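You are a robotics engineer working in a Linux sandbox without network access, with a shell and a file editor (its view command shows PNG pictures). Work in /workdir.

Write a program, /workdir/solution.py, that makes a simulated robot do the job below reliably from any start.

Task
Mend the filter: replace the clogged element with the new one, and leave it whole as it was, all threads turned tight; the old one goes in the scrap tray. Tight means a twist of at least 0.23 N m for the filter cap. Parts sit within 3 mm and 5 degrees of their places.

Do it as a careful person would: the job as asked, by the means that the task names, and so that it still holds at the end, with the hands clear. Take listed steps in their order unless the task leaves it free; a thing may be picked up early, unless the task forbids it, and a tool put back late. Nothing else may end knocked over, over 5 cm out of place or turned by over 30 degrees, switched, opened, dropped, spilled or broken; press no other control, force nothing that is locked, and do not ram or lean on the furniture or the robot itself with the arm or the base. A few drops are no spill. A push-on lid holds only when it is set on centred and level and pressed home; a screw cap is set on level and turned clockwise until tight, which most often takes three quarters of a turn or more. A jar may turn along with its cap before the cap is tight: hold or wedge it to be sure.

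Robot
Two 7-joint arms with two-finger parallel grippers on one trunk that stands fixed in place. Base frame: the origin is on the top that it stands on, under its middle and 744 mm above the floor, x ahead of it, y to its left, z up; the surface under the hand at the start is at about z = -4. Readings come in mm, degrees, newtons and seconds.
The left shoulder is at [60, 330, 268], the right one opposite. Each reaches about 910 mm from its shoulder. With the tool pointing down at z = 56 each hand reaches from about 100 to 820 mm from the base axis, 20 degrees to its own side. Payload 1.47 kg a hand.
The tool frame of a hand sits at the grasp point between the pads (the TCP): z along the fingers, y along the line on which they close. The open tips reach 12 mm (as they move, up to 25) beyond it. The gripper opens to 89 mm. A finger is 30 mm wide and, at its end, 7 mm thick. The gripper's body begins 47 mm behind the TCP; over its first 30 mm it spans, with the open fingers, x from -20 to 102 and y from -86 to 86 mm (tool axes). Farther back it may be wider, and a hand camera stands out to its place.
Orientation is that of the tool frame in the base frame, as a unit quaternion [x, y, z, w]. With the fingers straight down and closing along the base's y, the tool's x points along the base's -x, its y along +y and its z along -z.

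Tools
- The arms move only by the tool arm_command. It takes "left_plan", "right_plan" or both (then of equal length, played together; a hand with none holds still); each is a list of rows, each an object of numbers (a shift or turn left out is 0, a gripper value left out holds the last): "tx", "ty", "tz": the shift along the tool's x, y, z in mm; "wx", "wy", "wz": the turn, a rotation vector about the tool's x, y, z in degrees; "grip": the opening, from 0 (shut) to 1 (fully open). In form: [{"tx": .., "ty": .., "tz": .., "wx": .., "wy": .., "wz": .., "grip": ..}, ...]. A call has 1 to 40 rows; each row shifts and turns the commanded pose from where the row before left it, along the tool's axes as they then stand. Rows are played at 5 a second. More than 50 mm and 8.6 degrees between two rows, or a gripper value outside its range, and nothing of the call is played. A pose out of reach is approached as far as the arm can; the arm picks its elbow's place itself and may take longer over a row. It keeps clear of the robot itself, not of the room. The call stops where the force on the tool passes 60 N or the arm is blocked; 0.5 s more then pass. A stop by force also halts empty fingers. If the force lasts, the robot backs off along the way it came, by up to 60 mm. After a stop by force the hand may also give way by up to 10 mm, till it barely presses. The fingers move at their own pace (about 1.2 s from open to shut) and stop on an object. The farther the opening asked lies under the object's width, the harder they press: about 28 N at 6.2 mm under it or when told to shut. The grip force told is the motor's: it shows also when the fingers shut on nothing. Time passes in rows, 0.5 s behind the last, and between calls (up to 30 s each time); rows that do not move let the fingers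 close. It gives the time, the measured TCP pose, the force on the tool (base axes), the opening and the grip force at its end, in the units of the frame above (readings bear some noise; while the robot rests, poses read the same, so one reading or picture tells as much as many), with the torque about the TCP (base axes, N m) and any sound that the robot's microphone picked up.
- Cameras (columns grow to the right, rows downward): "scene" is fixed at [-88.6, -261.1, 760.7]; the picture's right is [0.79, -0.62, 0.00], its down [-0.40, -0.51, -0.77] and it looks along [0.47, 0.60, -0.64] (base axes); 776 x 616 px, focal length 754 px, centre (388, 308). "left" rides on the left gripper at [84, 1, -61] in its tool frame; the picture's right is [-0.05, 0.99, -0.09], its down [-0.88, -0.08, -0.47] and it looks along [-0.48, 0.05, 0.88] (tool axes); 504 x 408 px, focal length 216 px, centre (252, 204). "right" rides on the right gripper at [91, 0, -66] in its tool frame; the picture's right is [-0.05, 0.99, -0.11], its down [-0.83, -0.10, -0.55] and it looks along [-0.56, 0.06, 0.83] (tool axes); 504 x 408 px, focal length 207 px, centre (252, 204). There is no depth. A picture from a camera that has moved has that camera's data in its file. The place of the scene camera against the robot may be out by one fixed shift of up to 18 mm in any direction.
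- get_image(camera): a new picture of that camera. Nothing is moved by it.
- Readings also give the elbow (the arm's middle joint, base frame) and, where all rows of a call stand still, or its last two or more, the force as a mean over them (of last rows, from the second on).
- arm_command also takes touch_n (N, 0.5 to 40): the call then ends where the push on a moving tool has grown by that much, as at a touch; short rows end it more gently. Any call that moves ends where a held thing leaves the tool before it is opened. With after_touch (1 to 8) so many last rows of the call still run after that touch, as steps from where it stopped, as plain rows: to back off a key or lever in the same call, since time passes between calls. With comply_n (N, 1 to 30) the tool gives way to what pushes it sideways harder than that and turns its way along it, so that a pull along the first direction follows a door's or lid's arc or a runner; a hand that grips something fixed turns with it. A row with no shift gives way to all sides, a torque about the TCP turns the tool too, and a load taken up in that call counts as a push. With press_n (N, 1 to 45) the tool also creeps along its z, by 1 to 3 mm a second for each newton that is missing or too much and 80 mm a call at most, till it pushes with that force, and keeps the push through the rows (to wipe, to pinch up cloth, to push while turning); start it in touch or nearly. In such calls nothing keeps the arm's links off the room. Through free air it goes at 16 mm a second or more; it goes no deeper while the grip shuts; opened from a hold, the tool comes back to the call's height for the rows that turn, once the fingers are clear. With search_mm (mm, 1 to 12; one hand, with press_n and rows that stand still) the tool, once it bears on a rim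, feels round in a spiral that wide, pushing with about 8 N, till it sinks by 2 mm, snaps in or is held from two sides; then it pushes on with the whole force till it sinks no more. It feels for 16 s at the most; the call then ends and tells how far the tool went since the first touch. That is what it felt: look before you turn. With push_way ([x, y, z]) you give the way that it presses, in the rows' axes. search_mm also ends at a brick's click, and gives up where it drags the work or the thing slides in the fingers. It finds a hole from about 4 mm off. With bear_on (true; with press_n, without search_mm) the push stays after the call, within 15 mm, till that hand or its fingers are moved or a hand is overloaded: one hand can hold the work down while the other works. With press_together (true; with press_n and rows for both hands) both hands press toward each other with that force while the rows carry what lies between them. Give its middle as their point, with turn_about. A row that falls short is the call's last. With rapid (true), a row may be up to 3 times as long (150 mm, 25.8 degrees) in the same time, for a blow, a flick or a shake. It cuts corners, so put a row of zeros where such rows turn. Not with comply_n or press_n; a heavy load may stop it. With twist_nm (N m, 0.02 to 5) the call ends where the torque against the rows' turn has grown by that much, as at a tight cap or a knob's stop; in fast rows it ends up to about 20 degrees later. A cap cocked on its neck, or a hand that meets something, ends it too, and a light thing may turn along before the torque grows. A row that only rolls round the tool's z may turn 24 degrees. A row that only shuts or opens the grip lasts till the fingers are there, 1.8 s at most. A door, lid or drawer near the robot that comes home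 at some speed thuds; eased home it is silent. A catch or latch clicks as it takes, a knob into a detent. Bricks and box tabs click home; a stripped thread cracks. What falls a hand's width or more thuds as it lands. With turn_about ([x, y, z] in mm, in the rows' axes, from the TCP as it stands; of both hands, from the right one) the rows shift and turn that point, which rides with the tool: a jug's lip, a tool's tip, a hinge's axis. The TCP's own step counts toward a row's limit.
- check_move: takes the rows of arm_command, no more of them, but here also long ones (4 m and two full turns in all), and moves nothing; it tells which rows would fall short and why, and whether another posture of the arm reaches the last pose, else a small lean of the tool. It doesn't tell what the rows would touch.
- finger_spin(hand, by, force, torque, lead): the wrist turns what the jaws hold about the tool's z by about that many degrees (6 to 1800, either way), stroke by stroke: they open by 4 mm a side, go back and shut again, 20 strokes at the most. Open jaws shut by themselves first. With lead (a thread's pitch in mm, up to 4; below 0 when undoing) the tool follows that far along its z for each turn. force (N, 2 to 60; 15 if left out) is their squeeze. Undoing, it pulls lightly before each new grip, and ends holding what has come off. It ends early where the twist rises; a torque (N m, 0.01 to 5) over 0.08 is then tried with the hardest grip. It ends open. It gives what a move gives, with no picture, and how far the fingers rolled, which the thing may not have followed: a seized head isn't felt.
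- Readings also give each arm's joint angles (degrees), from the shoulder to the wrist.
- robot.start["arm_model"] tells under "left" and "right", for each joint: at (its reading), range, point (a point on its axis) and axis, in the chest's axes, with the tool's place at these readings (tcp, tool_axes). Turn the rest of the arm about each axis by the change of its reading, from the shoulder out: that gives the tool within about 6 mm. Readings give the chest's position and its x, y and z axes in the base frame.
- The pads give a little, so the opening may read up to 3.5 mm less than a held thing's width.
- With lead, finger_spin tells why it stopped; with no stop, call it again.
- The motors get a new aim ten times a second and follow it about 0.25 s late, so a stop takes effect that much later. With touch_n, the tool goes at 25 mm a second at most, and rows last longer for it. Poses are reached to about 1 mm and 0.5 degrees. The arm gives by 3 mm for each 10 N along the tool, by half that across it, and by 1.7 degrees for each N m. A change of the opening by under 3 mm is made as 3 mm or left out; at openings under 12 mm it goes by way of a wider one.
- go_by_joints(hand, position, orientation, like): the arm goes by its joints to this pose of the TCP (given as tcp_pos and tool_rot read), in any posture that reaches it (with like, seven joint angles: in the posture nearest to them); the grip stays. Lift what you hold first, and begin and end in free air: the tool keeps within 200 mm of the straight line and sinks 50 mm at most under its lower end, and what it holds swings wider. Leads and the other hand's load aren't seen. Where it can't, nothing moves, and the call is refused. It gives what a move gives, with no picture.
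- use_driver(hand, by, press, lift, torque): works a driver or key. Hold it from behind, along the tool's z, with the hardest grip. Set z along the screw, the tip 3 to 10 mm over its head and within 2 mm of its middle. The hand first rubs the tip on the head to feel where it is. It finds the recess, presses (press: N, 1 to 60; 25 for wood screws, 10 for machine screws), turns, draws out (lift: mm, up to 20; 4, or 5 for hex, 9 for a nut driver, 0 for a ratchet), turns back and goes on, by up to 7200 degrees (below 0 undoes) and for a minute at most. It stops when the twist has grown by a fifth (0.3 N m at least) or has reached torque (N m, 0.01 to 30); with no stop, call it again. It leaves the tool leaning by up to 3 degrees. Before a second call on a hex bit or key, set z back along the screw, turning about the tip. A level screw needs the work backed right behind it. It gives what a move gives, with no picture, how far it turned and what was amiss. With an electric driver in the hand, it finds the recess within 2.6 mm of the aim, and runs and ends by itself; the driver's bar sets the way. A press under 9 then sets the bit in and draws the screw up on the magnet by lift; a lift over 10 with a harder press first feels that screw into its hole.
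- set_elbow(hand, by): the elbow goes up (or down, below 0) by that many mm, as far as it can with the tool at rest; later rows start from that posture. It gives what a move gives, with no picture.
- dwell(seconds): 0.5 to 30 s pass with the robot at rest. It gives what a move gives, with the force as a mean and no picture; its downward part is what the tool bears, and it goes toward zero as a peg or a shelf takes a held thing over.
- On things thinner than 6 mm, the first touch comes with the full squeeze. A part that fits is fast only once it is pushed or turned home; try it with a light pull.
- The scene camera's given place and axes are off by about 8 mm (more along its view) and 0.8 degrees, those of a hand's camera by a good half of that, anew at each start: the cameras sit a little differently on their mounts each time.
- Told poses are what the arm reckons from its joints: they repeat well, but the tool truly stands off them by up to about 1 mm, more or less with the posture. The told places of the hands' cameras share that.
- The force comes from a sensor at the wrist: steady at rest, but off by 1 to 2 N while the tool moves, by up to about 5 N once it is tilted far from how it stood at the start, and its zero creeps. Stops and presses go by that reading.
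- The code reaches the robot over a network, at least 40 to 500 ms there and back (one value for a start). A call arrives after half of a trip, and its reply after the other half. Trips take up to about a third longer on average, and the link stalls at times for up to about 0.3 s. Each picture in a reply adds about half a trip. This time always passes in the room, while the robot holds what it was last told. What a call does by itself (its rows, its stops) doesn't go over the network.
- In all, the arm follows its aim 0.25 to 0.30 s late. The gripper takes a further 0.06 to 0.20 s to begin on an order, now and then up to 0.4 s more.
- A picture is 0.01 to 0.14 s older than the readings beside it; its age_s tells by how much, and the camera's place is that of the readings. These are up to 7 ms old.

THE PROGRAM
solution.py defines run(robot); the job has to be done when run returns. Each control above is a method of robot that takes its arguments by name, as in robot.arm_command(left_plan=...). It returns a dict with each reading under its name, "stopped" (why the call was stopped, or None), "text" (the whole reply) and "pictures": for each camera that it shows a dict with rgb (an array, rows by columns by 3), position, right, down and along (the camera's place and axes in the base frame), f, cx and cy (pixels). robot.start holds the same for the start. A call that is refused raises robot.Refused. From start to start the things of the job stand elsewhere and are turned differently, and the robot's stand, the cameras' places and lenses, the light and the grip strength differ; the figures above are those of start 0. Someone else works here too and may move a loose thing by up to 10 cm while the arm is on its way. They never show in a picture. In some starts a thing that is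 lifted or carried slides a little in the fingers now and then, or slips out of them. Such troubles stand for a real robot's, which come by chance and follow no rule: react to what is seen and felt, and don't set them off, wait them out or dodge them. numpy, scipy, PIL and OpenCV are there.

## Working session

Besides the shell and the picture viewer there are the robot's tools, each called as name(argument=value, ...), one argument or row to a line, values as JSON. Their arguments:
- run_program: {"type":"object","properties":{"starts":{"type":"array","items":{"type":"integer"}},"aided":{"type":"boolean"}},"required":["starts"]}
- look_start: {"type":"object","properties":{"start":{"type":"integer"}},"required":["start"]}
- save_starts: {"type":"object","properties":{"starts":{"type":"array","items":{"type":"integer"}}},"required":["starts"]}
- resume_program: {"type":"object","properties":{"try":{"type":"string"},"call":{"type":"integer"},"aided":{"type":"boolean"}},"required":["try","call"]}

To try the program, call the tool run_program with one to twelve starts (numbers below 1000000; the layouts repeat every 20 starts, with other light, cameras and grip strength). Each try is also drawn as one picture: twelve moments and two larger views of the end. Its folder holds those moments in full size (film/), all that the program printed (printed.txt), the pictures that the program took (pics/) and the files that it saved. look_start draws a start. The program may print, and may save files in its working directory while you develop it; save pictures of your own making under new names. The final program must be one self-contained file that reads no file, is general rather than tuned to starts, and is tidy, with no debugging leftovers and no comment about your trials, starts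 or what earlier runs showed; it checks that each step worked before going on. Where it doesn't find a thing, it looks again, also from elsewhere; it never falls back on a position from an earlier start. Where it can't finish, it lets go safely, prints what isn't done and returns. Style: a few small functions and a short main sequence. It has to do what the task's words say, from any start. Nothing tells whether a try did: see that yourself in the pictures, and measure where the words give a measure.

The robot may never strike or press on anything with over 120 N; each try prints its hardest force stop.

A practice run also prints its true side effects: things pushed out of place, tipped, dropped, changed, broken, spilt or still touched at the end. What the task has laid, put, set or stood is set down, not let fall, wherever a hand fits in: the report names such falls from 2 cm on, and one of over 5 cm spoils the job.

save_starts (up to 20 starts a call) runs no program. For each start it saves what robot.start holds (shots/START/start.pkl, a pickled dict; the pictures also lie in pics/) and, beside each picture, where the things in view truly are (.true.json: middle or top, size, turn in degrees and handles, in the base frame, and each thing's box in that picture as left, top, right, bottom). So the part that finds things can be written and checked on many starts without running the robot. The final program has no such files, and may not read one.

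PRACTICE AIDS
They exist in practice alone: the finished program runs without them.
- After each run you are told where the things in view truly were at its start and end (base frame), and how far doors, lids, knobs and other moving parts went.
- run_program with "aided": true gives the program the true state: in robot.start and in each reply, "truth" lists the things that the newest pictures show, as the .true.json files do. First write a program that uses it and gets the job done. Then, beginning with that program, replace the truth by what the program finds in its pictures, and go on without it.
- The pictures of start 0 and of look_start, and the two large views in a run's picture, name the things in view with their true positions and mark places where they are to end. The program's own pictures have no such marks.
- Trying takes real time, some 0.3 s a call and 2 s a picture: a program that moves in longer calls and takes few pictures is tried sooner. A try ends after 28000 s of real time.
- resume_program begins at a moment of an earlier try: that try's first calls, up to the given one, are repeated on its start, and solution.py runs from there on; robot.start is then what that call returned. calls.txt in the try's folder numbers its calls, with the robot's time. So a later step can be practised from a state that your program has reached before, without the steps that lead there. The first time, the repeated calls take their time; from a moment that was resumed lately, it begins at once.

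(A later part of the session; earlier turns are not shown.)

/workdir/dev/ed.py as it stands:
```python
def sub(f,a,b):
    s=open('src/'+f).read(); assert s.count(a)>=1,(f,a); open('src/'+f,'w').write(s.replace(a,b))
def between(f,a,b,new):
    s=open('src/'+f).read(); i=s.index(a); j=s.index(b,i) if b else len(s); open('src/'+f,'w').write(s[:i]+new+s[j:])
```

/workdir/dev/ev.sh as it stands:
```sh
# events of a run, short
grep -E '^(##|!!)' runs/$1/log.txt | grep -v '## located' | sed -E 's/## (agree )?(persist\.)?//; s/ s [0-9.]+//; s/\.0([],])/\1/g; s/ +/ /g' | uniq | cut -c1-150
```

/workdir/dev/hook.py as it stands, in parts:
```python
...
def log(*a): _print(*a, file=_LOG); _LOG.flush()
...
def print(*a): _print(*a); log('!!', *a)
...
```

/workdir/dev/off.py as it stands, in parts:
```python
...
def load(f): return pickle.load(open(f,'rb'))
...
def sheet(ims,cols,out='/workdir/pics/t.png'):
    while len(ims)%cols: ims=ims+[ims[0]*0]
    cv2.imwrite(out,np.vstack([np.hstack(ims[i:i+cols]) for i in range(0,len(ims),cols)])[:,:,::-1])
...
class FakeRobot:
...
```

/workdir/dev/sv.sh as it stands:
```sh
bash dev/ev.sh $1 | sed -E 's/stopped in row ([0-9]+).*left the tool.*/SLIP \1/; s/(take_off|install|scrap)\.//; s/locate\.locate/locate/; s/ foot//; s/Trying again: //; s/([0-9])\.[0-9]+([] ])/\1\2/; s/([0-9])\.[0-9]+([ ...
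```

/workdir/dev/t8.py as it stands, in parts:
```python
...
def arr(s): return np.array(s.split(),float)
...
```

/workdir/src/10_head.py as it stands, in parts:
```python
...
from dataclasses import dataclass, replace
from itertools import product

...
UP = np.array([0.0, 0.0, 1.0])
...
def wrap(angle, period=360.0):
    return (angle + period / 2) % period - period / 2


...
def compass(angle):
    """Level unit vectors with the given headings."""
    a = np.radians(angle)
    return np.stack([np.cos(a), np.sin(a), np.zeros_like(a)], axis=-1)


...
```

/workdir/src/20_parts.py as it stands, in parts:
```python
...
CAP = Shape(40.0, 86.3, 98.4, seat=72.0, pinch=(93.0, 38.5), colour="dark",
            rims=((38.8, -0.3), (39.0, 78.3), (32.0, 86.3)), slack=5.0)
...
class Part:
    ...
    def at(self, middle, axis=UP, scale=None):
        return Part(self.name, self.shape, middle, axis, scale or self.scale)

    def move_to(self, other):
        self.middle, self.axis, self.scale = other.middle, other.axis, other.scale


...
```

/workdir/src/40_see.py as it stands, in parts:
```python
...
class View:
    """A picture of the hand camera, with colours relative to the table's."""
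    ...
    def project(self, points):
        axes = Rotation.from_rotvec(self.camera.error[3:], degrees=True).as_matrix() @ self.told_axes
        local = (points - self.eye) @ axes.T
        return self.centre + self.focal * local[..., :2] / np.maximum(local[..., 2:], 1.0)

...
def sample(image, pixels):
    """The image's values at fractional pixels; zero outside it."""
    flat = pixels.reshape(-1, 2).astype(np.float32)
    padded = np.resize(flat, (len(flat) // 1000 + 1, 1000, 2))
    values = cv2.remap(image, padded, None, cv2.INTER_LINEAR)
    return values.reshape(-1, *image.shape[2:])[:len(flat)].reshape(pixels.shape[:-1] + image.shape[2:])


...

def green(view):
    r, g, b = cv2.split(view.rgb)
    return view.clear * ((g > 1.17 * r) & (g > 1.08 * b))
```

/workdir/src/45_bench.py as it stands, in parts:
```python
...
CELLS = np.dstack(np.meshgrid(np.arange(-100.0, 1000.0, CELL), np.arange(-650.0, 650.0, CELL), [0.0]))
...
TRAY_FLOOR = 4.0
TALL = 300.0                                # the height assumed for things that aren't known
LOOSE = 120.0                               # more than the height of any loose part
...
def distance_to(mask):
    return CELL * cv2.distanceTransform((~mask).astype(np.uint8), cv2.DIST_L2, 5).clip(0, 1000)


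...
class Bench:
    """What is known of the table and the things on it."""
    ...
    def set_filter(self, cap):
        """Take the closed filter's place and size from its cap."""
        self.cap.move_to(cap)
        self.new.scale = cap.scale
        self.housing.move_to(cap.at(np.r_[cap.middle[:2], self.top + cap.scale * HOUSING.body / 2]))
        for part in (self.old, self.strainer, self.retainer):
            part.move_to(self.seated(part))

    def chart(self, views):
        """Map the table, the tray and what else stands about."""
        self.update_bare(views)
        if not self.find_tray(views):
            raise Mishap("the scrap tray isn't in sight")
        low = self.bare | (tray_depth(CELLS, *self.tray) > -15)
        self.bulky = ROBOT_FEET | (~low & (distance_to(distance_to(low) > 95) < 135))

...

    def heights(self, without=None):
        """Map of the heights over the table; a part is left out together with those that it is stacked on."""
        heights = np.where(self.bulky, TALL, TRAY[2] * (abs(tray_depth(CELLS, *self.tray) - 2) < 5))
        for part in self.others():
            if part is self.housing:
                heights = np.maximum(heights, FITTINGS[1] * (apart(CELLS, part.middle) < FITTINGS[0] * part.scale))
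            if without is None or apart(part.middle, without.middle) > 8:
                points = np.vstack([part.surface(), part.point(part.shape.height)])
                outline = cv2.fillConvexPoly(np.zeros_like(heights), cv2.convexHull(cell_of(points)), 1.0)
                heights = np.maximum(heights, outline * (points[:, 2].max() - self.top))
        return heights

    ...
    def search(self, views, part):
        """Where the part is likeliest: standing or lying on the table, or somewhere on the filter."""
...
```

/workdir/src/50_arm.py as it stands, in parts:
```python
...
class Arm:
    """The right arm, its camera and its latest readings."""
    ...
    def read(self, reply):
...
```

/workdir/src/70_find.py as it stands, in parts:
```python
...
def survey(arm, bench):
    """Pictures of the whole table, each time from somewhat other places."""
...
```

run_program(
  starts=[116,120,124,125,126,127,128,129,130,131,132,133],
  aided=true,
)

```text
start 116: the program ran to its end; ended at 2605 s after 3642 calls; force stops 0; side effects: none; picture: runs/026_start116/film.png
truly, at the start (base frame, mm): new element middle [215.0, 207.0, 30.0], turned 122.0 degrees; filter cap middle [286.0, 90.0, 101.0], turned -99.0 degrees; diesel scrap top [247.0, -99.0, -2.0], turned -34.0 degrees; leaflet middle [517.0, 30.0, 123.0], turned -71.0 degrees; scrap tray middle [247.0, -99.0, 6.0], turned -34.0 degrees
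truly, at the end (base frame, mm): new element middle [286.0, 90.0, 69.0], turned -40.0 degrees; strainer middle [286.0, 90.0, 109.0], turned 106.0 degrees; filter cap middle [142.0, 51.0, 40.0], turned 33.0 degrees; clogged element middle [246.0, -102.0, 34.0], turned -175.0 degrees; diesel scrap top [247.0, -99.0, -2.0], turned -34.0 degrees; leaflet middle [517.0, 30.0, 123.0], turned -71.0 degrees; scrap tray middle [247.0, -99.0, 6.0], turned -34.0 degrees
 again: there is no pose in reach
Trying again: there is no pose in reach
Trying again: there is no pose in reach
Trying again: there is no pose in reach
Trying again: there is no pose in reach
Trying again: there is no pose in reach
Trying again: there is no pose in reach
Trying again: there is no pose in reach
Trying again: there is no pose in reach
Trying again: there is no pose in reach
Trying again: there is no pose in reach
Trying again: there is no pose in reach
Trying again: there is no pose in reach
Trying again: there is no pose in reach
Trying again: there is no pose in reach
Trying again: there is no pose in reach
Trying again: there is no pose in reach
Trying again: there is no pose in reach
Trying again: there is no pose in reach
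Trying again: there is no pose in reach
Trying again: there is no pose in reach
Trying again: there is no pose in reach
Trying again: there is no pose in reach
Trying again: there is no pose in reach
Trying again: there is no pose in reach
Trying again: there is no pose in reach
Trying again: there is no pose in reach
Trying again: there is no pose in reach
Trying again: there is no pose in reach
Trying again: there is no pose in reach
Trying again: there is no pose in reach
Trying again: there is no pose in reach
Trying again: there is no pose in reach
Trying again: there is no pose in reach
Trying again: there is no pose in reach
Trying again: there is no pose in reach
Trying again: there is no pose in reach
Trying again: there is no pose in reach
Trying again: there is no pose in reach
Trying again: there is no pose in reach
Trying again: there is no pose in reach
Trying again: there is no pose in reach
Trying again: there is no pose in reach
Trying again: there is no pose in reach
Trying again: there is no pose in reach
Trying again: there is no pose in reach
Trying again: there is no pose in reach
Trying again: there is no pose in reach
Trying again: there is no pose in reach
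Trying again: there is no pose in reach
Trying again: there is no pose in reach
Trying again: there is no pose in reach
Trying again: there is no pose in reach
Trying again: there is no pose in reach
Trying again: there is no pose in reach
Trying again: there is no pose in reach
Trying again: there is no pose in reach
Trying again: there is no pose in reach
Trying again: there is no pose in reach
Trying again: there is no pose in reach
Trying again: there is no pose in reach
Not done: refit the retainer; set the cap on; screw the cap tight

start 120: the program ran to its end; ended at 779 s after 455 calls; force stops 0; side effects: none; picture: runs/026_start120/film.png
truly, at the start (base frame, mm): new element middle [270.0, 303.0, 32.0], turned -62.0 degrees; filter cap middle [291.0, 160.0, 103.0], turned 177.0 degrees; diesel scrap top [379.0, 22.0, 0.0], turned -79.0 degrees; leaflet middle [578.0, 255.0, 121.0], turned -94.0 degrees; scrap tray middle [379.0, 22.0, 8.0], turned -79.0 degrees
truly, at the end (base frame, mm): new element middle [291.0, 160.0, 72.0], turned -115.0 degrees; filter cap middle [291.0, 160.0, 101.0], turned -129.0 degrees; clogged element middle [381.0, 25.0, 36.0], turned -68.0 degrees; diesel scrap top [380.0, 22.0, 0.0], turned -79.0 degrees; scrap tray middle [380.0, 22.0, 8.0], turned -79.0 degrees
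Trying again: stopped in row 6 (right hand): the held thing left the tool; the commanded pose is now the measured one
Trying again: stopped in row 7 (right hand): the held thing left the tool; the commanded pose is now the measured one
The filter is mended.

start 124: the program ran to its end; ended at 826 s after 457 calls; force stops 0; side effects: none; picture: runs/026_start124/film.png
truly, at the start (base frame, mm): new element middle [117.0, 116.0, 28.0], turned 55.0 degrees; filter cap middle [274.0, 120.0, 96.0], turned -86.0 degrees; diesel scrap top [135.0, -2.0, -3.0], turned -95.0 degrees; leaflet middle [491.0, 187.0, 130.0], turned -90.0 degrees
truly, at the end (base frame, mm): filter cap middle [274.0, 120.0, 96.0], turned 180.0 degrees; clogged element middle [135.0, 0.0, 33.0], turned -148.0 degrees; diesel scrap top [135.0, -1.0, -3.0], turned -95.0 degrees; leaflet middle [491.0, 187.0, 130.0], turned -90.0 degrees; scrap tray middle [135.0, -1.0, 6.0], turned -95.0 degrees
Trying again: stopped in row 9 (right hand): the held thing left the tool; the commanded pose is now the measured one
The filter is mended.

start 125: the program ran to its end; ended at 817 s after 488 calls; force stops 0; side effects: none; picture: runs/026_start125/film.png
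truly, at the start (base frame, mm): new element middle [352.0, 145.0, 32.0], turned -95.0 degrees; filter cap middle [311.0, 35.0, 102.0], turned -81.0 degrees; diesel scrap top [257.0, -143.0, -1.0], turned -96.0 degrees; leaflet middle [612.0, 63.0, 119.0], turned -68.0 degrees; scrap tray middle [257.0, -143.0, 8.0], turned -96.0 degrees
truly, at the end (base frame, mm): new element middle [311.0, 35.0, 73.0], turned -112.0 degrees; filter cap middle [311.0, 35.0, 102.0], turned -148.0 degrees; clogged element middle [260.0, -145.0, 36.0], turned -92.0 degrees; diesel scrap top [257.0, -143.0, -1.0], turned -96.0 degrees; scrap tray middle [257.0, -143.0, 8.0], turned -96.0 degrees; leaflet middle [612.0, 63.0, 119.0], turned -68.0 degrees
Trying again: the clogged element slid in the fingers
Trying again: the retainer slid in the fingers
The filter is mended.

start 126: the program ran to its end; ended at 816 s after 471 calls; force stops 0; side effects: none; picture: runs/026_start126/film.png
truly, at the start (base frame, mm): new element middle [233.0, 207.0, 38.0], turned 95.0 degrees; filter cap middle [178.0, 78.0, 112.0], turned -75.0 degrees; diesel scrap top [151.0, -142.0, 2.0], turned -101.0 degrees; leaflet middle [439.0, 210.0, 134.0], turned -76.0 degrees
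truly, at the end (base frame, mm): new element middle [179.0, 79.0, 81.0], turned -53.0 degrees; filter cap middle [178.0, 78.0, 112.0], turned -103.0 degrees; clogged element middle [150.0, -145.0, 41.0], turned -100.0 degrees; diesel scrap top [151.0, -141.0, 2.0], turned -101.0 degrees; leaflet middle [439.0, 210.0, 134.0], turned -76.0 degrees; scrap tray middle [151.0, -141.0, 10.0], turned -101.0 degrees
Trying again: the new element slid in the fingers
The filter is mended.

start 127: the program ran to its end; ended at 808 s after 440 calls; force stops 0; side effects: none; picture: runs/026_start127/film.png
truly, at the start (base frame, mm): new element middle [291.0, 237.0, 36.0], turned -55.0 degrees; filter cap middle [293.0, 33.0, 113.0], turned -93.0 degrees; diesel scrap top [175.0, -171.0, 0.0], turned -69.0 degrees; leaflet middle [506.0, 109.0, 132.0], turned -91.0 degrees
truly, at the end (base frame, mm): new element middle [294.0, 34.0, 80.0], turned 24.0 degrees; filter cap middle [293.0, 33.0, 113.0], turned -27.0 degrees; clogged element middle [176.0, -168.0, 40.0], turned 174.0 degrees; diesel scrap top [175.0, -171.0, 0.0], turned -69.0 degrees; leaflet middle [506.0, 109.0, 132.0], turned -91.0 degrees; scrap tray middle [175.0, -171.0, 8.0], turned -69.0 degrees
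The filter is mended.

start 128: the program ran to its end; ended at 782 s after 411 calls; force stops 0; side effects: none; picture: runs/026_start128/film.png
truly, at the start (base frame, mm): new element middle [348.0, 191.0, 38.0], turned 57.0 degrees; filter cap middle [297.0, 18.0, 114.0], turned 95.0 degrees; diesel scrap top [239.0, -214.0, 4.0], turned -145.0 degrees; scrap tray middle [239.0, -214.0, 13.0], turned -145.0 degrees; leaflet middle [633.0, -14.0, 139.0], turned -104.0 degrees
truly, at the end (base frame, mm): new element middle [297.0, 18.0, 81.0], turned 67.0 degrees; filter cap middle [297.0, 18.0, 112.0], turned 179.0 degrees; clogged element middle [241.0, -215.0, 43.0], turned -125.0 degrees; diesel scrap top [239.0, -214.0, 4.0], turned -145.0 degrees; scrap tray middle [239.0, -214.0, 13.0], turned -145.0 degrees; leaflet middle [633.0, -14.0, 139.0], turned -104.0 degrees
The filter is mended.

start 129: the program ran to its end; ended at 877 s after 417 calls; force stops 0; side effects: none; picture: runs/026_start129/film.png
truly, at the start (base frame, mm): new element middle [291.0, 277.0, 32.0], turned -120.0 degrees; filter cap middle [258.0, 139.0, 106.0], turned -88.0 degrees; diesel scrap top [160.0, -12.0, -2.0], turned -104.0 degrees; leaflet middle [500.0, 159.0, 133.0], turned -92.0 degrees
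truly, at the end (base frame, mm): new element middle [258.0, 139.0, 75.0], turned 104.0 degrees; filter cap middle [258.0, 139.0, 106.0], turned -135.0 degrees; clogged element middle [160.0, -10.0, 36.0], turned -114.0 degrees; diesel scrap top [160.0, -12.0, -2.0], turned -104.0 degrees; leaflet middle [500.0, 159.0, 133.0], turned -92.0 degrees; scrap tray middle [160.0, -12.0, 6.0], turned -104.0 degrees
The filter is mended.

start 130: the program ran to its end; ended at 745 s after 432 calls; force stops 0; side effects: none; picture: runs/026_start130/film.png
truly, at the start (base frame, mm): new element middle [348.0, 116.0, 33.0], turned 95.0 degrees; filter cap middle [274.0, 22.0, 108.0], turned -88.0 degrees; diesel scrap top [255.0, -221.0, -2.0], turned -71.0 degrees; leaflet middle [582.0, -54.0, 137.0], turned -93.0 degrees; scrap tray middle [255.0, -221.0, 7.0], turned -71.0 degrees
truly, at the end (base frame, mm): new element middle [274.0, 23.0, 76.0], turned 97.0 degrees; filter cap middle [274.0, 22.0, 108.0], turned 15.0 degrees; clogged element middle [252.0, -223.0, 37.0], turned -118.0 degrees; diesel scrap top [255.0, -220.0, -2.0], turned -71.0 degrees; leaflet middle [582.0, -54.0, 137.0], turned -93.0 degrees; scrap tray middle [255.0, -220.0, 7.0], turned -71.0 degrees
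Trying again: the retainer slid in the fingers
The filter is mended.

start 131: the program ran to its end; ended at 867 s after 454 calls; force stops 0; side effects: none; picture: runs/026_start131/film.png
truly, at the start (base frame, mm): new element middle [418.0, -11.0, 33.0], turned 7.0 degrees; filter cap middle [535.0, 25.0, 107.0], turned 111.0 degrees; diesel scrap top [798.0, -21.0, -1.0], turned -35.0 degrees; leaflet middle [631.0, 284.0, 129.0], turned 5.0 degrees
truly, at the end (base frame, mm): new element middle [535.0, 25.0, 75.0], turned 18.0 degrees; filter cap middle [535.0, 25.0, 106.0], turned 58.0 degrees; clogged element middle [801.0, -20.0, 37.0], turned 50.0 degrees; diesel scrap top [798.0, -21.0, -1.0], turned -35.0 degrees
Trying again: the strainer isn't between the fingers
The filter is mended.

start 132: the program ran to its end; ended at 825 s after 412 calls; force stops 0; side effects: none; picture: runs/026_start132/film.png
truly, at the start (base frame, mm): new element middle [237.0, 343.0, 30.0], turned 118.0 degrees; filter cap middle [250.0, 160.0, 99.0], turned -79.0 degrees; diesel scrap top [140.0, 42.0, -3.0], turned -77.0 degrees; leaflet middle [526.0, 207.0, 133.0], turned -63.0 degrees; scrap tray middle [140.0, 42.0, 5.0], turned -77.0 degrees
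truly, at the end (base frame, mm): new element middle [249.0, 160.0, 69.0], turned 22.0 degrees; filter cap middle [250.0, 160.0, 99.0], turned -177.0 degrees; clogged element middle [140.0, 41.0, 34.0], turned -100.0 degrees; diesel scrap top [140.0, 42.0, -3.0], turned -77.0 degrees; scrap tray middle [140.0, 42.0, 5.0], turned -77.0 degrees; leaflet middle [526.0, 207.0, 133.0], turned -63.0 degrees
The filter is mended.

start 133: the program ran to its end; ended at 784 s after 474 calls; force stops 0; side effects: none; picture: runs/026_start133/film.png
truly, at the start (base frame, mm): new element middle [178.0, 124.0, 38.0], turned 15.0 degrees; filter cap middle [243.0, 20.0, 113.0], turned 31.0 degrees; diesel scrap top [118.0, -168.0, 3.0], turned -94.0 degrees; leaflet middle [523.0, 116.0, 130.0], turned -107.0 degrees
truly, at the end (base frame, mm): new element middle [243.0, 21.0, 80.0], turned 127.0 degrees; filter cap middle [243.0, 20.0, 112.0], turned 162.0 degrees; clogged element middle [116.0, -168.0, 42.0], turned -80.0 degrees; diesel scrap top [118.0, -168.0, 3.0], turned -94.0 degrees; leaflet middle [523.0, 116.0, 130.0], turned -107.0 degrees; scrap tray middle [118.0, -168.0, 12.0], turned -94.0 degrees
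Trying again: the new element isn't between the fingers
The filter is mended.
```

```bash
cd /workdir; bash dev/sv.sh 026_start116 | tail -n +12 | uniq | head -40; grep -B4 '!! .*held thing left' runs/026_start116/log.txt | grep -v CHECK | cut -c1-140
```

```text
lower 0 [0 1.01 0]
locate cap [140 50 -5] tilt 0.3 A 0.88 | ([142, 51], [-6, 86], 0)
locate retainer [285 90 113] tilt 4.6 A 0.94 | ([286, 90], [112, 124], 0)
lower 1 [0 0.25 1]
locate retainer [254 286 -4] tilt 1.5 A 0.94 | ([256, 287], [-6, 6], 0)
locate strainer [284 90 101] tilt 1.1 A 0.93 | ([286, 90], [101, 117], 0)
lower 1 [1 1.08 1]
locate strainer [ 380 -189 -4] tilt 1.4 A 0.88 | ([381, -189], [-6, 10], 0)
locate clogged [282 91 34] tilt 2.1 A 0.81 | ([286, 90], [34, 105], 0)
lower 0 [ 0 -0.9 0]
locate clogged [ 244 -101 -0] tilt 0.2 A 0.88 | ([246, -102], [-2, 70], 0)
locate new [214 206 -4] tilt 0.3 A 0.89 | ([215, 207], [-6, 66], 0)
lower -0 [ 0 0.49 -0]
locate new [284 90 34] tilt 0.5 A 0.80 | ([286, 90], [34, 105], 0)
locate strainer [ 379 -188 -4] tilt 1.6 A 0.91 | ([381, -189], [-6, 10], 0)
lower -0 [ 0 0.45 -0]
locate strainer [285 90 101] tilt 1.9 A 0.92 | ([286, 90], [101, 117], 0)
locate retainer [255 286 -4] tilt 1.8 A 0.93 | ([256, 287], [-6, 6], 0)
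!! SLIP 10
locate retainer [282 216 -8] tilt 23.4 A 0.10 | ([334, 610], [-6, 6], 180)
!! there is no pose in reach
!! Not done: refit the retainer; set the cap on; screw the cap tight
332 close_on.grips.grip t 724.9 [255.9, 287.0, 21.2] F [0.1, 0.3, 0.6] Tz 0.01 w 32.7 28.4 j [67, 49, 8, 80, -7, 52, 79]  
334 install.carry_to.approach t 733.0 [255.8, 287.8, 259.8] F [0.0, 0.6, 0.3] Tz 0.0 w 32.7 27.6 j [68, 39, 9, 57, -6, 85, 78]  
335 install.carry_to.approach t 735.7 [266.7, 213.6, 260.3] F [0.2, 1.0, 0.6] Tz 0.01 w 0.0 15.9 j [53, 22, 20, 84, -8, 75, 7] stopped in ro
!! Trying again: stopped in row 10 (right hand): the held thing left the tool; the commanded pose is now the measured one
```

View /workdir/runs/026_start116/film.png

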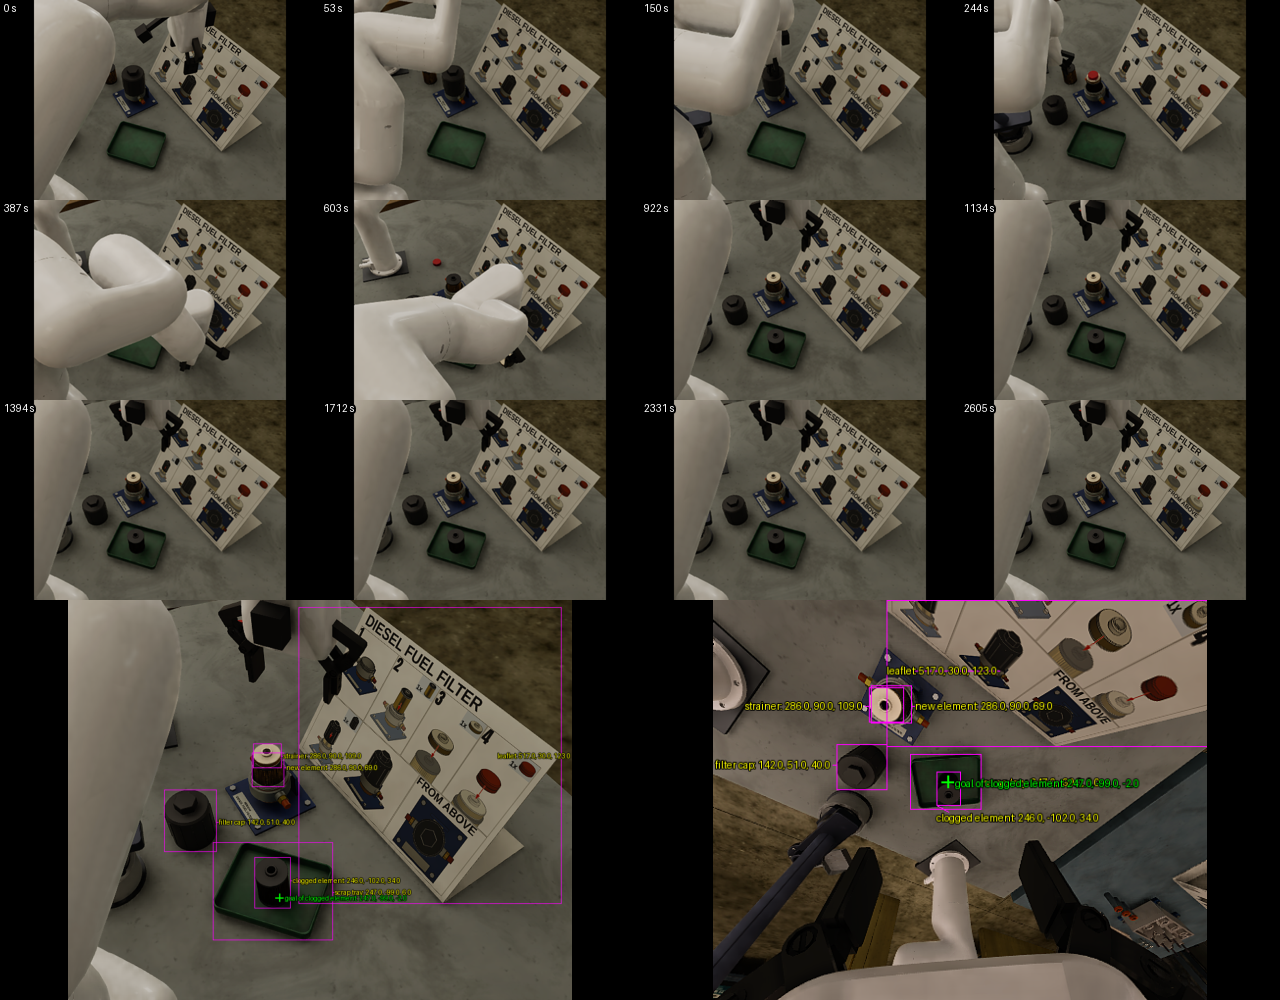

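```bash
cd /workdir && cat > dev/cs.py <<'E'
# carry statistics: highest TCP z, seconds, mm
import re,glob,sys,numpy as np
allr=[]
for d in sorted(glob.glob('/workdir/runs/'+sys.argv[1])):
    out=[]; cur=None; name=''
    for l in open(d+'/log.txt'):
        if l.startswith('## located'): name=l.split()[2][:3]
        m=re.match(r'\d+ (\S+) t (\S+) \[(.*?)\]',l)
        if not m: continue
        w,t,p=m[1],float(m[2]),np.array(m[3].split(','),float)
        if cur is None and ('set_aside.approach' in w or 'carry_to.approach' in w): cur=[last]
        if cur is not None:
            cur.append((t,p))
            if 'release' in w or 'held thing' in l:
                P=np.array([c[1] for c in cur]); r=(P[:,2].max(),t-cur[0][0],np.linalg.norm(np.diff(P,axis=0),axis=1).sum())
                out.append('%s%s %d/%d/%d'%('!'*('held thing' in l),name,*r)); cur=None; allr.append(r)
        last=(t,p)
    if len(sys.argv)>2: print(d[-7:],' '.join(out[:10]))
print(np.mean(allr,0),len(allr))
E
python dev/cs.py '02[15]_*' v
```

```text
tart100 cap 254/19/376 !ret 172/12/356 str 161/16/414 clo 178/16/358 new 206/44/1074 new 180/24/556 new 179/17/353 str 162/14/417 ret 173/15/374 cap 253/17/391
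tart101 cap 271/24/411 ret 177/19/550 !str 166/6/183 clo 185/17/392 new 185/17/393 str 161/17/326 ret 174/18/532 cap 271/18/428
tart102 cap 284/22/454 ret 183/21/346 str 171/21/525 clo 183/19/464 new 184/18/324 str 164/18/505 ret 181/18/333 cap 284/20/463
tart103 cap 279/21/420 ret 178/18/453 str 166/18/380 clo 179/17/366 new 179/17/373 str 161/14/365 ret 176/15/431 cap 278/17/430
tart104 cap 250/19/373 ret 160/16/333 str 149/18/409 clo 175/18/384 new 176/16/358 str 148/14/398 ret 161/14/316 cap 249/17/388
tart105 cap 265/19/393 ret 172/17/333 str 160/15/394 clo 179/17/383 new 180/18/407 str 161/14/393 ret 167/34/322 cap 265/17/409
tart106 cap 285/21/505 ret 185/20/693 str 296/25/773 clo 186/17/421 new 186/18/338 str 274/22/733 ret 186/17/694 cap 284/18/516
tart107 cap 284/20/419 ret 183/18/382 str 261/23/504 clo 184/19/426 new 184/17/398 str 261/21/504 ret 181/16/370 cap 282/19/428
tart108 cap 274/22/417 ret 187/20/347 str 164/18/326 !clo 156/2/47 clo 185/18/433 new 186/17/377 str 167/16/315 ret 186/17/345 cap 273/18/423
tart109 cap 268/23/515 ret 181/19/349 str 338/35/1031 clo 180/20/372 new 180/18/339 str 340/32/1027 ret 181/38/702 ret 180/18/350 cap 268/20/527
tart110 cap 279/19/409 ret 182/19/414 str 169/18/367 clo 180/17/436 new 181/15/317 str 169/15/364 ret 180/15/409 cap 278/17/424
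tart111 cap 269/21/409 ret 173/17/338 str 162/17/450 clo 179/19/466 new 182/15/320 str 158/15/426 ret 173/14/323 !cap 192/3/83 cap 268/17/434
tart112 cap 263/22/402 ret 170/20/451 str 158/22/636 clo 176/19/355 new 176/20/381 str 158/19/634 ret 170/18/450 cap 261/20/416
tart113 cap 274/22/406 ret 187/22/445 str 166/19/328 clo 185/20/416 new 186/19/319 str 164/18/320 ret 187/19/443 cap 274/19/418
tart114 cap 288/25/418 ret 188/23/501 str 175/22/465 clo 188/21/424 new 189/20/318 str 171/19/452 ret 184/20/473 cap 289/22/431
tart115 cap 250/22/369 ret 169/22/352 str 147/19/291 clo 175/22/384 new 174/33/859 new 161/27/357 new 376/39/978 str 148/19/282 ret 169/18/349 cap 249/20/382
tart116 cap 253/24/370 ret 171/24/384 !str 291/12/537 str 144/26/340 str 150/24/345 clo 177/24/393 new 177/21/339 str 269/31/933 !ret 172/8/283 !ret 261/9/331
tart117 cap 277/25/414 ret 179/22/370 str 168/22/410 clo 178/21/398 new 179/22/372 str 167/19/411 ret 179/19/374 cap 276/23/426
tart118 cap 252/19/386 ret 163/18/382 str 151/19/304 clo 178/19/403 new 179/18/377 str 151/15/291 ret 163/15/364 cap 252/17/398
tart119 cap 271/22/416 ret 185/21/375 str 163/19/385 clo 185/20/412 new 183/18/323 str 163/18/363 ret 185/20/373 cap 271/21/430
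tart120 cap 254/20/378 ret 173/22/353 str 161/18/405 !clo 179/3/80 clo 179/19/359 new 179/18/344 str 162/17/405 ret 172/16/340 !cap 212/3/108 cap 222/23/557
tart121 cap 269/22/404 ret 176/21/336 str 164/19/315 clo 183/18/397 new 183/18/394 str 165/18/310 ret 172/16/318 cap 270/18/416
tart122 cap 282/22/443 ret 182/18/372 str 169/20/465 clo 182/19/465 new 183/19/396 str 166/18/450 ret 179/17/368 cap 282/19/448
tart123 cap 280/23/419 ret 179/19/414 str 167/21/472 clo 180/19/367 new 181/19/445 str 163/17/454 ret 178/17/403 cap 279/20/432
[201.05        19.90688073 415.4030653 ] 218
```

```bash
cd /workdir && cat > dev/t24.py <<'E'
import sys; A=sys.argv; __name__='x'
exec(open('/workdir/dev/t8.py').read())
def bench_of(d):
    arm=Arm(FakeRobot(d)); cam=arm.camera; b=Bench()
    ps=[load(f) for f in sorted(glob.glob(d+'/0[01]*survey.pkl'))]; views=[View(p,cam,89) for p in ps]
    for l in open(d+'/log.txt'):
        if l.startswith('## stock cap'):
            cam.error=arr(re.search(r'cam \[(.*?)\]',l)[1]); b.top=float(re.search(r'top (\S+)',l)[1]); s=float(re.search(r' s (\S+)',l)[1])
            b.set_filter(b.cap.at(arr(re.search(r'foot \[(.*?)\]',l)[1])+UP*CAP.body/2*s,UP,s)); b.chart(views)
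        if l.startswith('## stock new'): b.new.move_to(b.new.at(arr(re.search(r'foot \[(.*?)\]',l)[1])+UP*36*s)); break
    return arm,b,views
if len(A)>1 and A[0].endswith('t24.py'):
    ims=[]
    for r in A[1:]:
        arm,b,views=bench_of('/workdir/runs/'+r); h=b.heights()
        im=np.dstack([b.bare*120+np.sqrt(h)*7,b.bare*120+np.sqrt(h)*9*~b.bulky,b.bare*120]).astype(np.uint8)
        ims+=[cv2.resize(np.rot90(im.transpose(1,0,2),2),(336,272),interpolation=0)]+[cv2.resize(np.clip((v.rgb/1.6)**.7*255,0,255).astype(np.uint8),(336,272)) for v in views]
    sheet(ims,5)
E
python dev/t24.py 026_start116 021_start106 021_start107
```

```text
(no output)
```

View /workdir/pics/t.png

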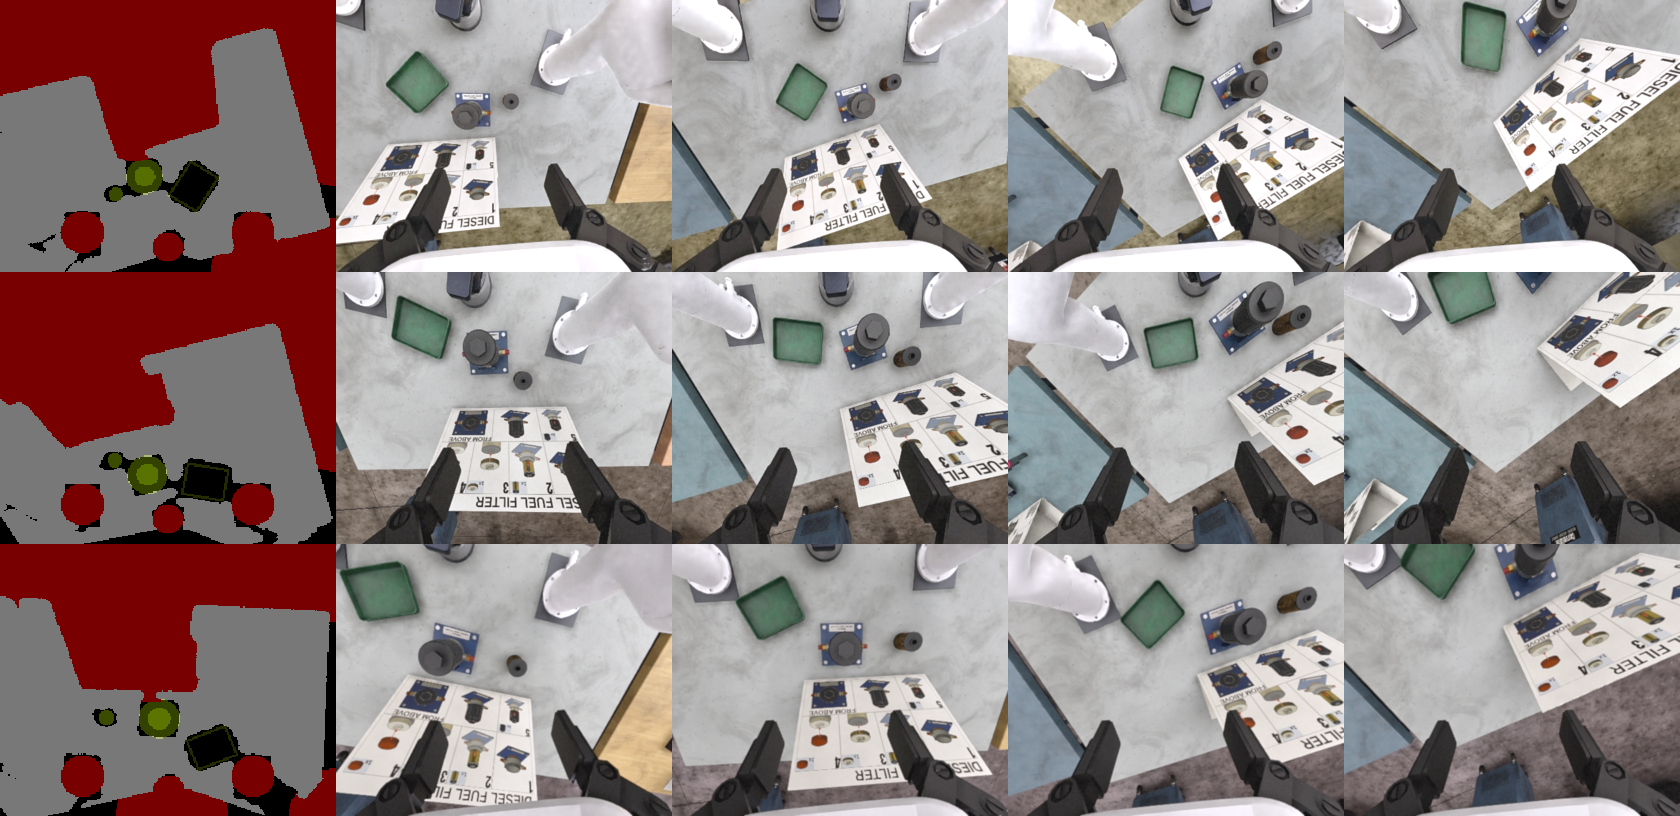

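```bash
cd /workdir && python - <<'E'
import pickle,glob
for d in sorted(glob.glob('runs/021_*'))[:12:2]+['runs/021_start111']:
    p=pickle.load(open(sorted(glob.glob(d+'/*survey.pkl'))[3],'rb'))
    print([ {k:v for k,v in o.items() if k not in('box','name','boxes')} for k,o in p['truth'].items() if 'leaflet' in k])
print(list(p['truth']))
E
```

```text
[{'centre': [578.0, 255.0, 121.0], 'size': [397.0, 182.0, 251.0], 'yaw': -94.0, 'tilt': 0, 'foot_top_z': [-4.0, 246.0]}]
[{'centre': [549.0, -45.0, 122.0], 'size': [404.0, 185.0, 255.0], 'yaw': -79.0, 'tilt': 0, 'foot_top_z': [-6.0, 250.0]}]
[{'centre': [491.0, 187.0, 130.0], 'size': [433.0, 199.0, 273.0], 'yaw': -90.0, 'tilt': 0, 'foot_top_z': [-7.0, 266.0]}]
[{'centre': [439.0, 210.0, 134.0], 'size': [428.0, 196.0, 270.0], 'yaw': -76.0, 'tilt': 0, 'foot_top_z': [-2.0, 269.0]}]
[{'centre': [633.0, -14.0, 139.0], 'size': [442.0, 202.0, 279.0], 'yaw': -104.0, 'tilt': 0, 'foot_top_z': [-1.0, 278.0]}]
[{'centre': [582.0, -54.0, 137.0], 'size': [453.0, 208.0, 286.0], 'yaw': -93.0, 'tilt': 0, 'foot_top_z': [-6.0, 279.0]}]
[{'centre': [631.0, 284.0, 129.0], 'size': [424.0, 194.0, 268.0], 'yaw': 5.0, 'tilt': 0, 'foot_top_z': [-5.0, 263.0]}]
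['new element', 'filter cap', 'diesel scrap', 'leaflet']
```

```bash
cd /workdir && python - <<'E'
exec(open('dev/ed.py').read())
sub('40_see.py','def green(view):','''def pattern(view):
    """From -1 to 1: where the picture is darker or lighter than round there."""
    grey = np.log(view.rgb.mean(axis=2))
    return view.clear * np.tanh(5 * (cv2.GaussianBlur(grey, (0, 0), 2.5) - cv2.GaussianBlur(grey, (0, 0), 8)))


def green(view):''')
sub('45_bench.py','    def heights(self','''    def find_leaflet(self, views):
        """Map of the height of the leaflet's board: the leaning plane on which the pictures show the same print."""
        feet = CELLS[self.bulky & (distance_to(self.bare) < 6)][::3] + UP * self.top
        board = np.array(list(product(np.arange(10, 180, 12), np.arange(-160, 161, 20))))
        patterns, turns = [pattern(view) for view in views], np.arange(0.0, 360.0, 4.0)

        def sameness(turn):
            points = feet[:, None] + board @ [compass(turn) + LEAFLET_SLOPE * UP, compass(turn + 90)]
            prints = [sample(image, view.project(points)) for image, view in zip(patterns, views)]
            return sum(a * b for a, b in combinations(prints, 2)).mean(axis=1)

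        scores = np.array([sameness(turn) for turn in turns])
        turn, foot = np.unravel_index(scores.argmax(), scores.shape)
        return feet[foot], turns[turn], scores.max(), scores[abs(wrap(turns - turns[turn])) > 20].max()

    def heights(self''')
sub('45_bench.py','TALL = 300.0 ','LEAFLET_SLOPE = 1.42                        # its rise per mm\nTALL = 300.0 ')
sub('10_head.py','import product','import combinations, product')
E
cat > dev/t25.py <<'E'
import sys,time; B=sys.argv; sys.argv=['x']
exec(open('/workdir/dev/t24.py').read())
for d in sorted(glob.glob('/workdir/runs/'+B[1])):
    arm,b,views=bench_of(d); t=time.time(); f,turn,s,s2=b.find_leaflet(views); t=time.time()-t
    o=load(sorted(glob.glob(d+'/0[01]*survey.pkl'))[3])['truth']['leaflet']; w=compass(o['yaw']+90); e=f-(o['centre']-w*o['size'][1]/2)
    print(d[-7:],'depth %.0f side %.0f turn %.0f  score %.2f %.2f  %.1fs'%(e@w,e@compass(o['yaw']),wrap(turn-o['yaw']-90),s,s2,t),end=' | ' if int(d[-1])%2==0 else '\n')
E
python dev/t25.py '02[15]_*'
```

```text
tart100 depth 4 side 11 turn -8  score 1.35 0.97  0.5s | tart101 depth -2 side 32 turn 1  score 1.56 0.96  0.4s
tart102 depth -1 side -13 turn 1  score 1.57 0.90  0.5s | tart103 depth 1 side 5 turn -3  score 1.56 1.13  0.5s
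tart104 depth 4 side -8 turn -8  score 1.19 0.95  0.6s | tart105 depth -2 side 63 turn 2  score 1.17 0.72  0.5s
tart106 depth 3 side 33 turn -6  score 1.32 0.99  0.4s | tart107 depth -11 side 21 turn 1  score 1.60 0.93  0.5s
tart108 depth -14 side 4 turn 2  score 1.53 0.84  0.4s | tart109 depth -0 side 98 turn 2  score 1.42 0.83  0.6s
tart110 depth -4 side -13 turn -1  score 1.33 0.75  0.5s | tart111 depth -2 side -60 turn -3  score 0.89 0.52  0.6s
tart112 depth 1 side 54 turn 2  score 1.13 0.78  0.5s | tart113 depth 1 side -7 turn -3  score 1.16 0.63  0.5s
tart114 depth 4 side 30 turn 2  score 0.98 0.74  0.5s | tart115 depth -18 side 76 turn 2  score 1.45 0.91  0.5s
tart116 depth 1 side 32 turn 5  score 1.78 1.26  0.5s | tart117 depth 1 side -36 turn 0  score 1.55 0.95  0.5s
tart118 depth -0 side 5 turn -1  score 1.34 0.96  0.5s | tart119 depth 2 side 23 turn -4  score 1.36 0.98  0.4s
tart120 depth 5 side 31 turn -8  score 1.12 0.80  0.5s | tart121 depth -5 side 73 turn 1  score 1.35 0.77  0.6s
tart122 depth -1 side -13 turn 1  score 1.35 0.71  0.5s | tart123 depth 1 side 42 turn -3  score 1.34 0.93  0.5s
```

```bash
cd /workdir && python - <<'E'
exec(open('dev/ed.py').read())
sub('40_see.py','(0, 0), 2.5) - cv2.GaussianBlur(grey, (0, 0), 8)','(0, 0), 1.5) - cv2.GaussianBlur(grey, (0, 0), 4)')
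sub('45_bench.py','(distance_to(self.bare) < 6)][::3]','(distance_to(self.bare) < 25)][::7]')
sub('45_bench.py','np.arange(0.0, 360.0, 4.0)\n\n        def same','np.arange(0.0, 360.0, 3.0)\n\n        def same')
E
python dev/t25.py '02[156]_*' | sed 's/depth/d/g; s/score//g; s/tart//g'
```

```text
100 d 3 side -4 turn -5   0.66 0.42  1.5s | 101 d 0 side 12 turn 3   0.75 0.47  1.1s
102 d -3 side -80 turn -2   0.92 0.46  1.3s | 103 d 0 side 21 turn -4   0.80 0.50  1.5s
104 d 4 side 157 turn 9   0.55 0.44  1.6s | 105 d 11 side 31 turn 11   0.47 0.41  1.5s
106 d 6 side 3 turn -11   0.56 0.49  1.3s | 107 d -16 side 26 turn 1   0.89 0.40  1.3s
108 d -5 side 22 turn -1   0.89 0.45  1.3s | 109 d 2 side 17 turn -7   0.59 0.41  1.5s
110 d 1 side -14 turn -3   0.61 0.38  1.3s | 111 d -3 side -55 turn -5   0.45 0.31  1.7s
112 d 1 side 54 turn 4   0.56 0.41  1.4s | 113 d 1 side -7 turn -4   0.48 0.28  1.4s
114 d 4 side 30 turn -10   0.48 0.40  1.7s | 115 d -13 side 81 turn -4   0.73 0.43  1.5s
116 d -25 side -109 turn 2   0.87 0.54  1.4s | 117 d -0 side 9 turn 1   0.71 0.46  1.4s
118 d 0 side 25 turn 0   0.61 0.39  1.4s | 119 d 5 side 32 turn -8   0.63 0.49  1.4s
120 d 4 side 11 turn -8   0.54 0.34  1.6s | 121 d -0 side 72 turn 0   0.64 0.33  1.8s
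122 d -3 side -80 turn -2   0.65 0.33  1.4s | 123 d 1 side 5 turn -1   0.65 0.41  1.5s
116 d -1 side 21 turn -4   0.91 0.59  1.5s | 120 d 1 side 51 turn -8   0.54 0.34  1.6s | 124 d 4 side 22 turn -9   0.46 0.36  1.5s | 125 d 4 side 49 turn 5   0.58 0.46  1.5s
126 d -0 side 130 turn 7   0.53 0.38  1.6s | 127 d 0 side 111 turn 1   0.64 0.36  1.5s
128 d 1 side 5 turn -4   0.61 0.44  1.4s | 129 d 3 side 32 turn -7   0.59 0.47  1.9s
130 d -7 side 117 turn 0   0.78 0.43  1.3s | 131 d -0 side 31 turn -2   0.48 0.25  1.7s
132 d -4 side -6 turn -3   0.67 0.35  1.6s | 133 d 2 side 14 turn -7   0.52 0.37  1.3s
```

```bash
cd /workdir && cat > dev/t26.py <<'E'
import sys,time; B=sys.argv; sys.argv=['x']
exec(open('/workdir/dev/t24.py').read())
from scipy.optimize import minimize
for d in sorted(glob.glob('/workdir/runs/021_*')):
    arm,b,views=bench_of(d); P=[pattern(v) for v in views]
    o=load(sorted(glob.glob(d+'/0[01]*survey.pkl'))[3])['truth']['leaflet']; w=compass(o['yaw']+90); f=o['centre']-w*o['size'][1]/2; f[2]=b.top
    board=np.array(list(product(np.arange(10,240,6),np.arange(-180,181,6))))
    def sc(dd,sl):
        pts=f+dd*w+board@[w/sl+UP,compass(o['yaw'])]
        pr=[sample(i,v.project(pts)) for i,v in zip(P,views)]
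        return sum(a*b for a,b in combinations(pr,2)).mean()
    print(d[-3:],np.round(max((sc(dd,sl),dd,sl) for dd in range(-40,30,3) for sl in np.arange(1.1,2.6,.05)),2))
E
python dev/t26.py
```

```text
100 [ 0.95 -1.    1.75]
101 [ 1.15 -1.    1.8 ]
102 [ 1.18 -4.    1.75]
103 [ 1.2  -1.    1.85]
104 [ 1.05 -1.    1.8 ]
105 [ 0.79 -1.    1.8 ]
106 [ 1.05 -1.    1.75]
107 [ 1.24 -1.    1.8 ]
108 [ 1.14 -4.    1.7 ]
109 [ 1.07 -1.    1.75]
110 [ 0.99 -1.    1.8 ]
111 [ 0.76 -4.    1.75]
```

```bash
cd /workdir && python - <<'E'
exec(open('dev/ed.py').read())
sub('40_see.py','(0, 0), 1.5) - cv2.GaussianBlur(grey, (0, 0), 4)','(0, 0), 2) - cv2.GaussianBlur(grey, (0, 0), 5)')
sub('45_bench.py','self.bulky & (distance_to(self.bare) < 25)][::7]','distance_to(self.bulky) + distance_to(self.bare) < 12][::7]')
sub('45_bench.py','1.42','1.77')
E
python dev/t25.py '02[156]_*' | sed 's/depth/d/g; s/score//g; s/tart//g; s/ [0-9.]*s//g'
```

```text
100 d -1ide 11 turn 1   0.88 0.52  | 101 d -6ide -58 turn 0   1.09 0.44 
102 d -6ide -39 turn -2   1.18 0.49  | 103 d -4ide 7 turn 2   1.12 0.55 
104 d -2ide 32 turn 0   1.02 0.36  | 105 d -1ide 20 turn 2   0.79 0.38 
106 d -0ide 48 turn 1   1.10 0.41  | 107 d -2ide -9 turn 1   1.17 0.48 
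108 d -8ide -13 turn -1   1.02 0.50  | 109 d -7ide 53 turn -1   1.04 0.42 
110 d -5ide -33 turn 0   0.94 0.34  | 111 d -7ide -65 turn -2   0.67 0.28 
112 d -6ide 23 turn -2   0.72 0.39  | 113 d 0ide 25 turn 2   1.04 0.37 
114 d -8ide 69 turn -1   0.68 0.36  | 115 d -4ide 50 turn -1   0.80 0.46 
116 d -1ide 84 turn 2   1.26 0.64  | 117 d -2ide -52 turn 1   1.11 0.49 
118 d -5ide 26 turn 0   1.07 0.43  | 119 d 0ide 54 turn 1   0.88 0.42 
120 d -0ide 97 turn 1   0.75 0.41  | 121 d -3ide 88 turn 0   0.99 0.36 
122 d -5ide 7 turn 1   0.89 0.37  | 123 d -4ide 43 turn 2   0.96 0.46 
116 d 4ide 22 turn -1   1.36 0.56  | 120 d -1ide 16 turn 1   0.77 0.43  | 124 d -6ide 32 turn 0   0.96 0.35  | 125 d -3ide 52 turn 2   0.76 0.46 
126 d -2ide 52 turn 1   0.85 0.34  | 127 d -1ide 26 turn -2   1.13 0.45 
128 d -4ide -35 turn 2   0.86 0.46  | 129 d -6ide 73 turn -1   1.08 0.38 
130 d -6ide -48 turn 0   1.14 0.46  | 131 d -6ide 45 turn 1   0.58 0.31 
132 d -6ide 65 turn 0   0.77 0.38  | 133 d 3ide 87 turn 2   0.97 0.45 
```

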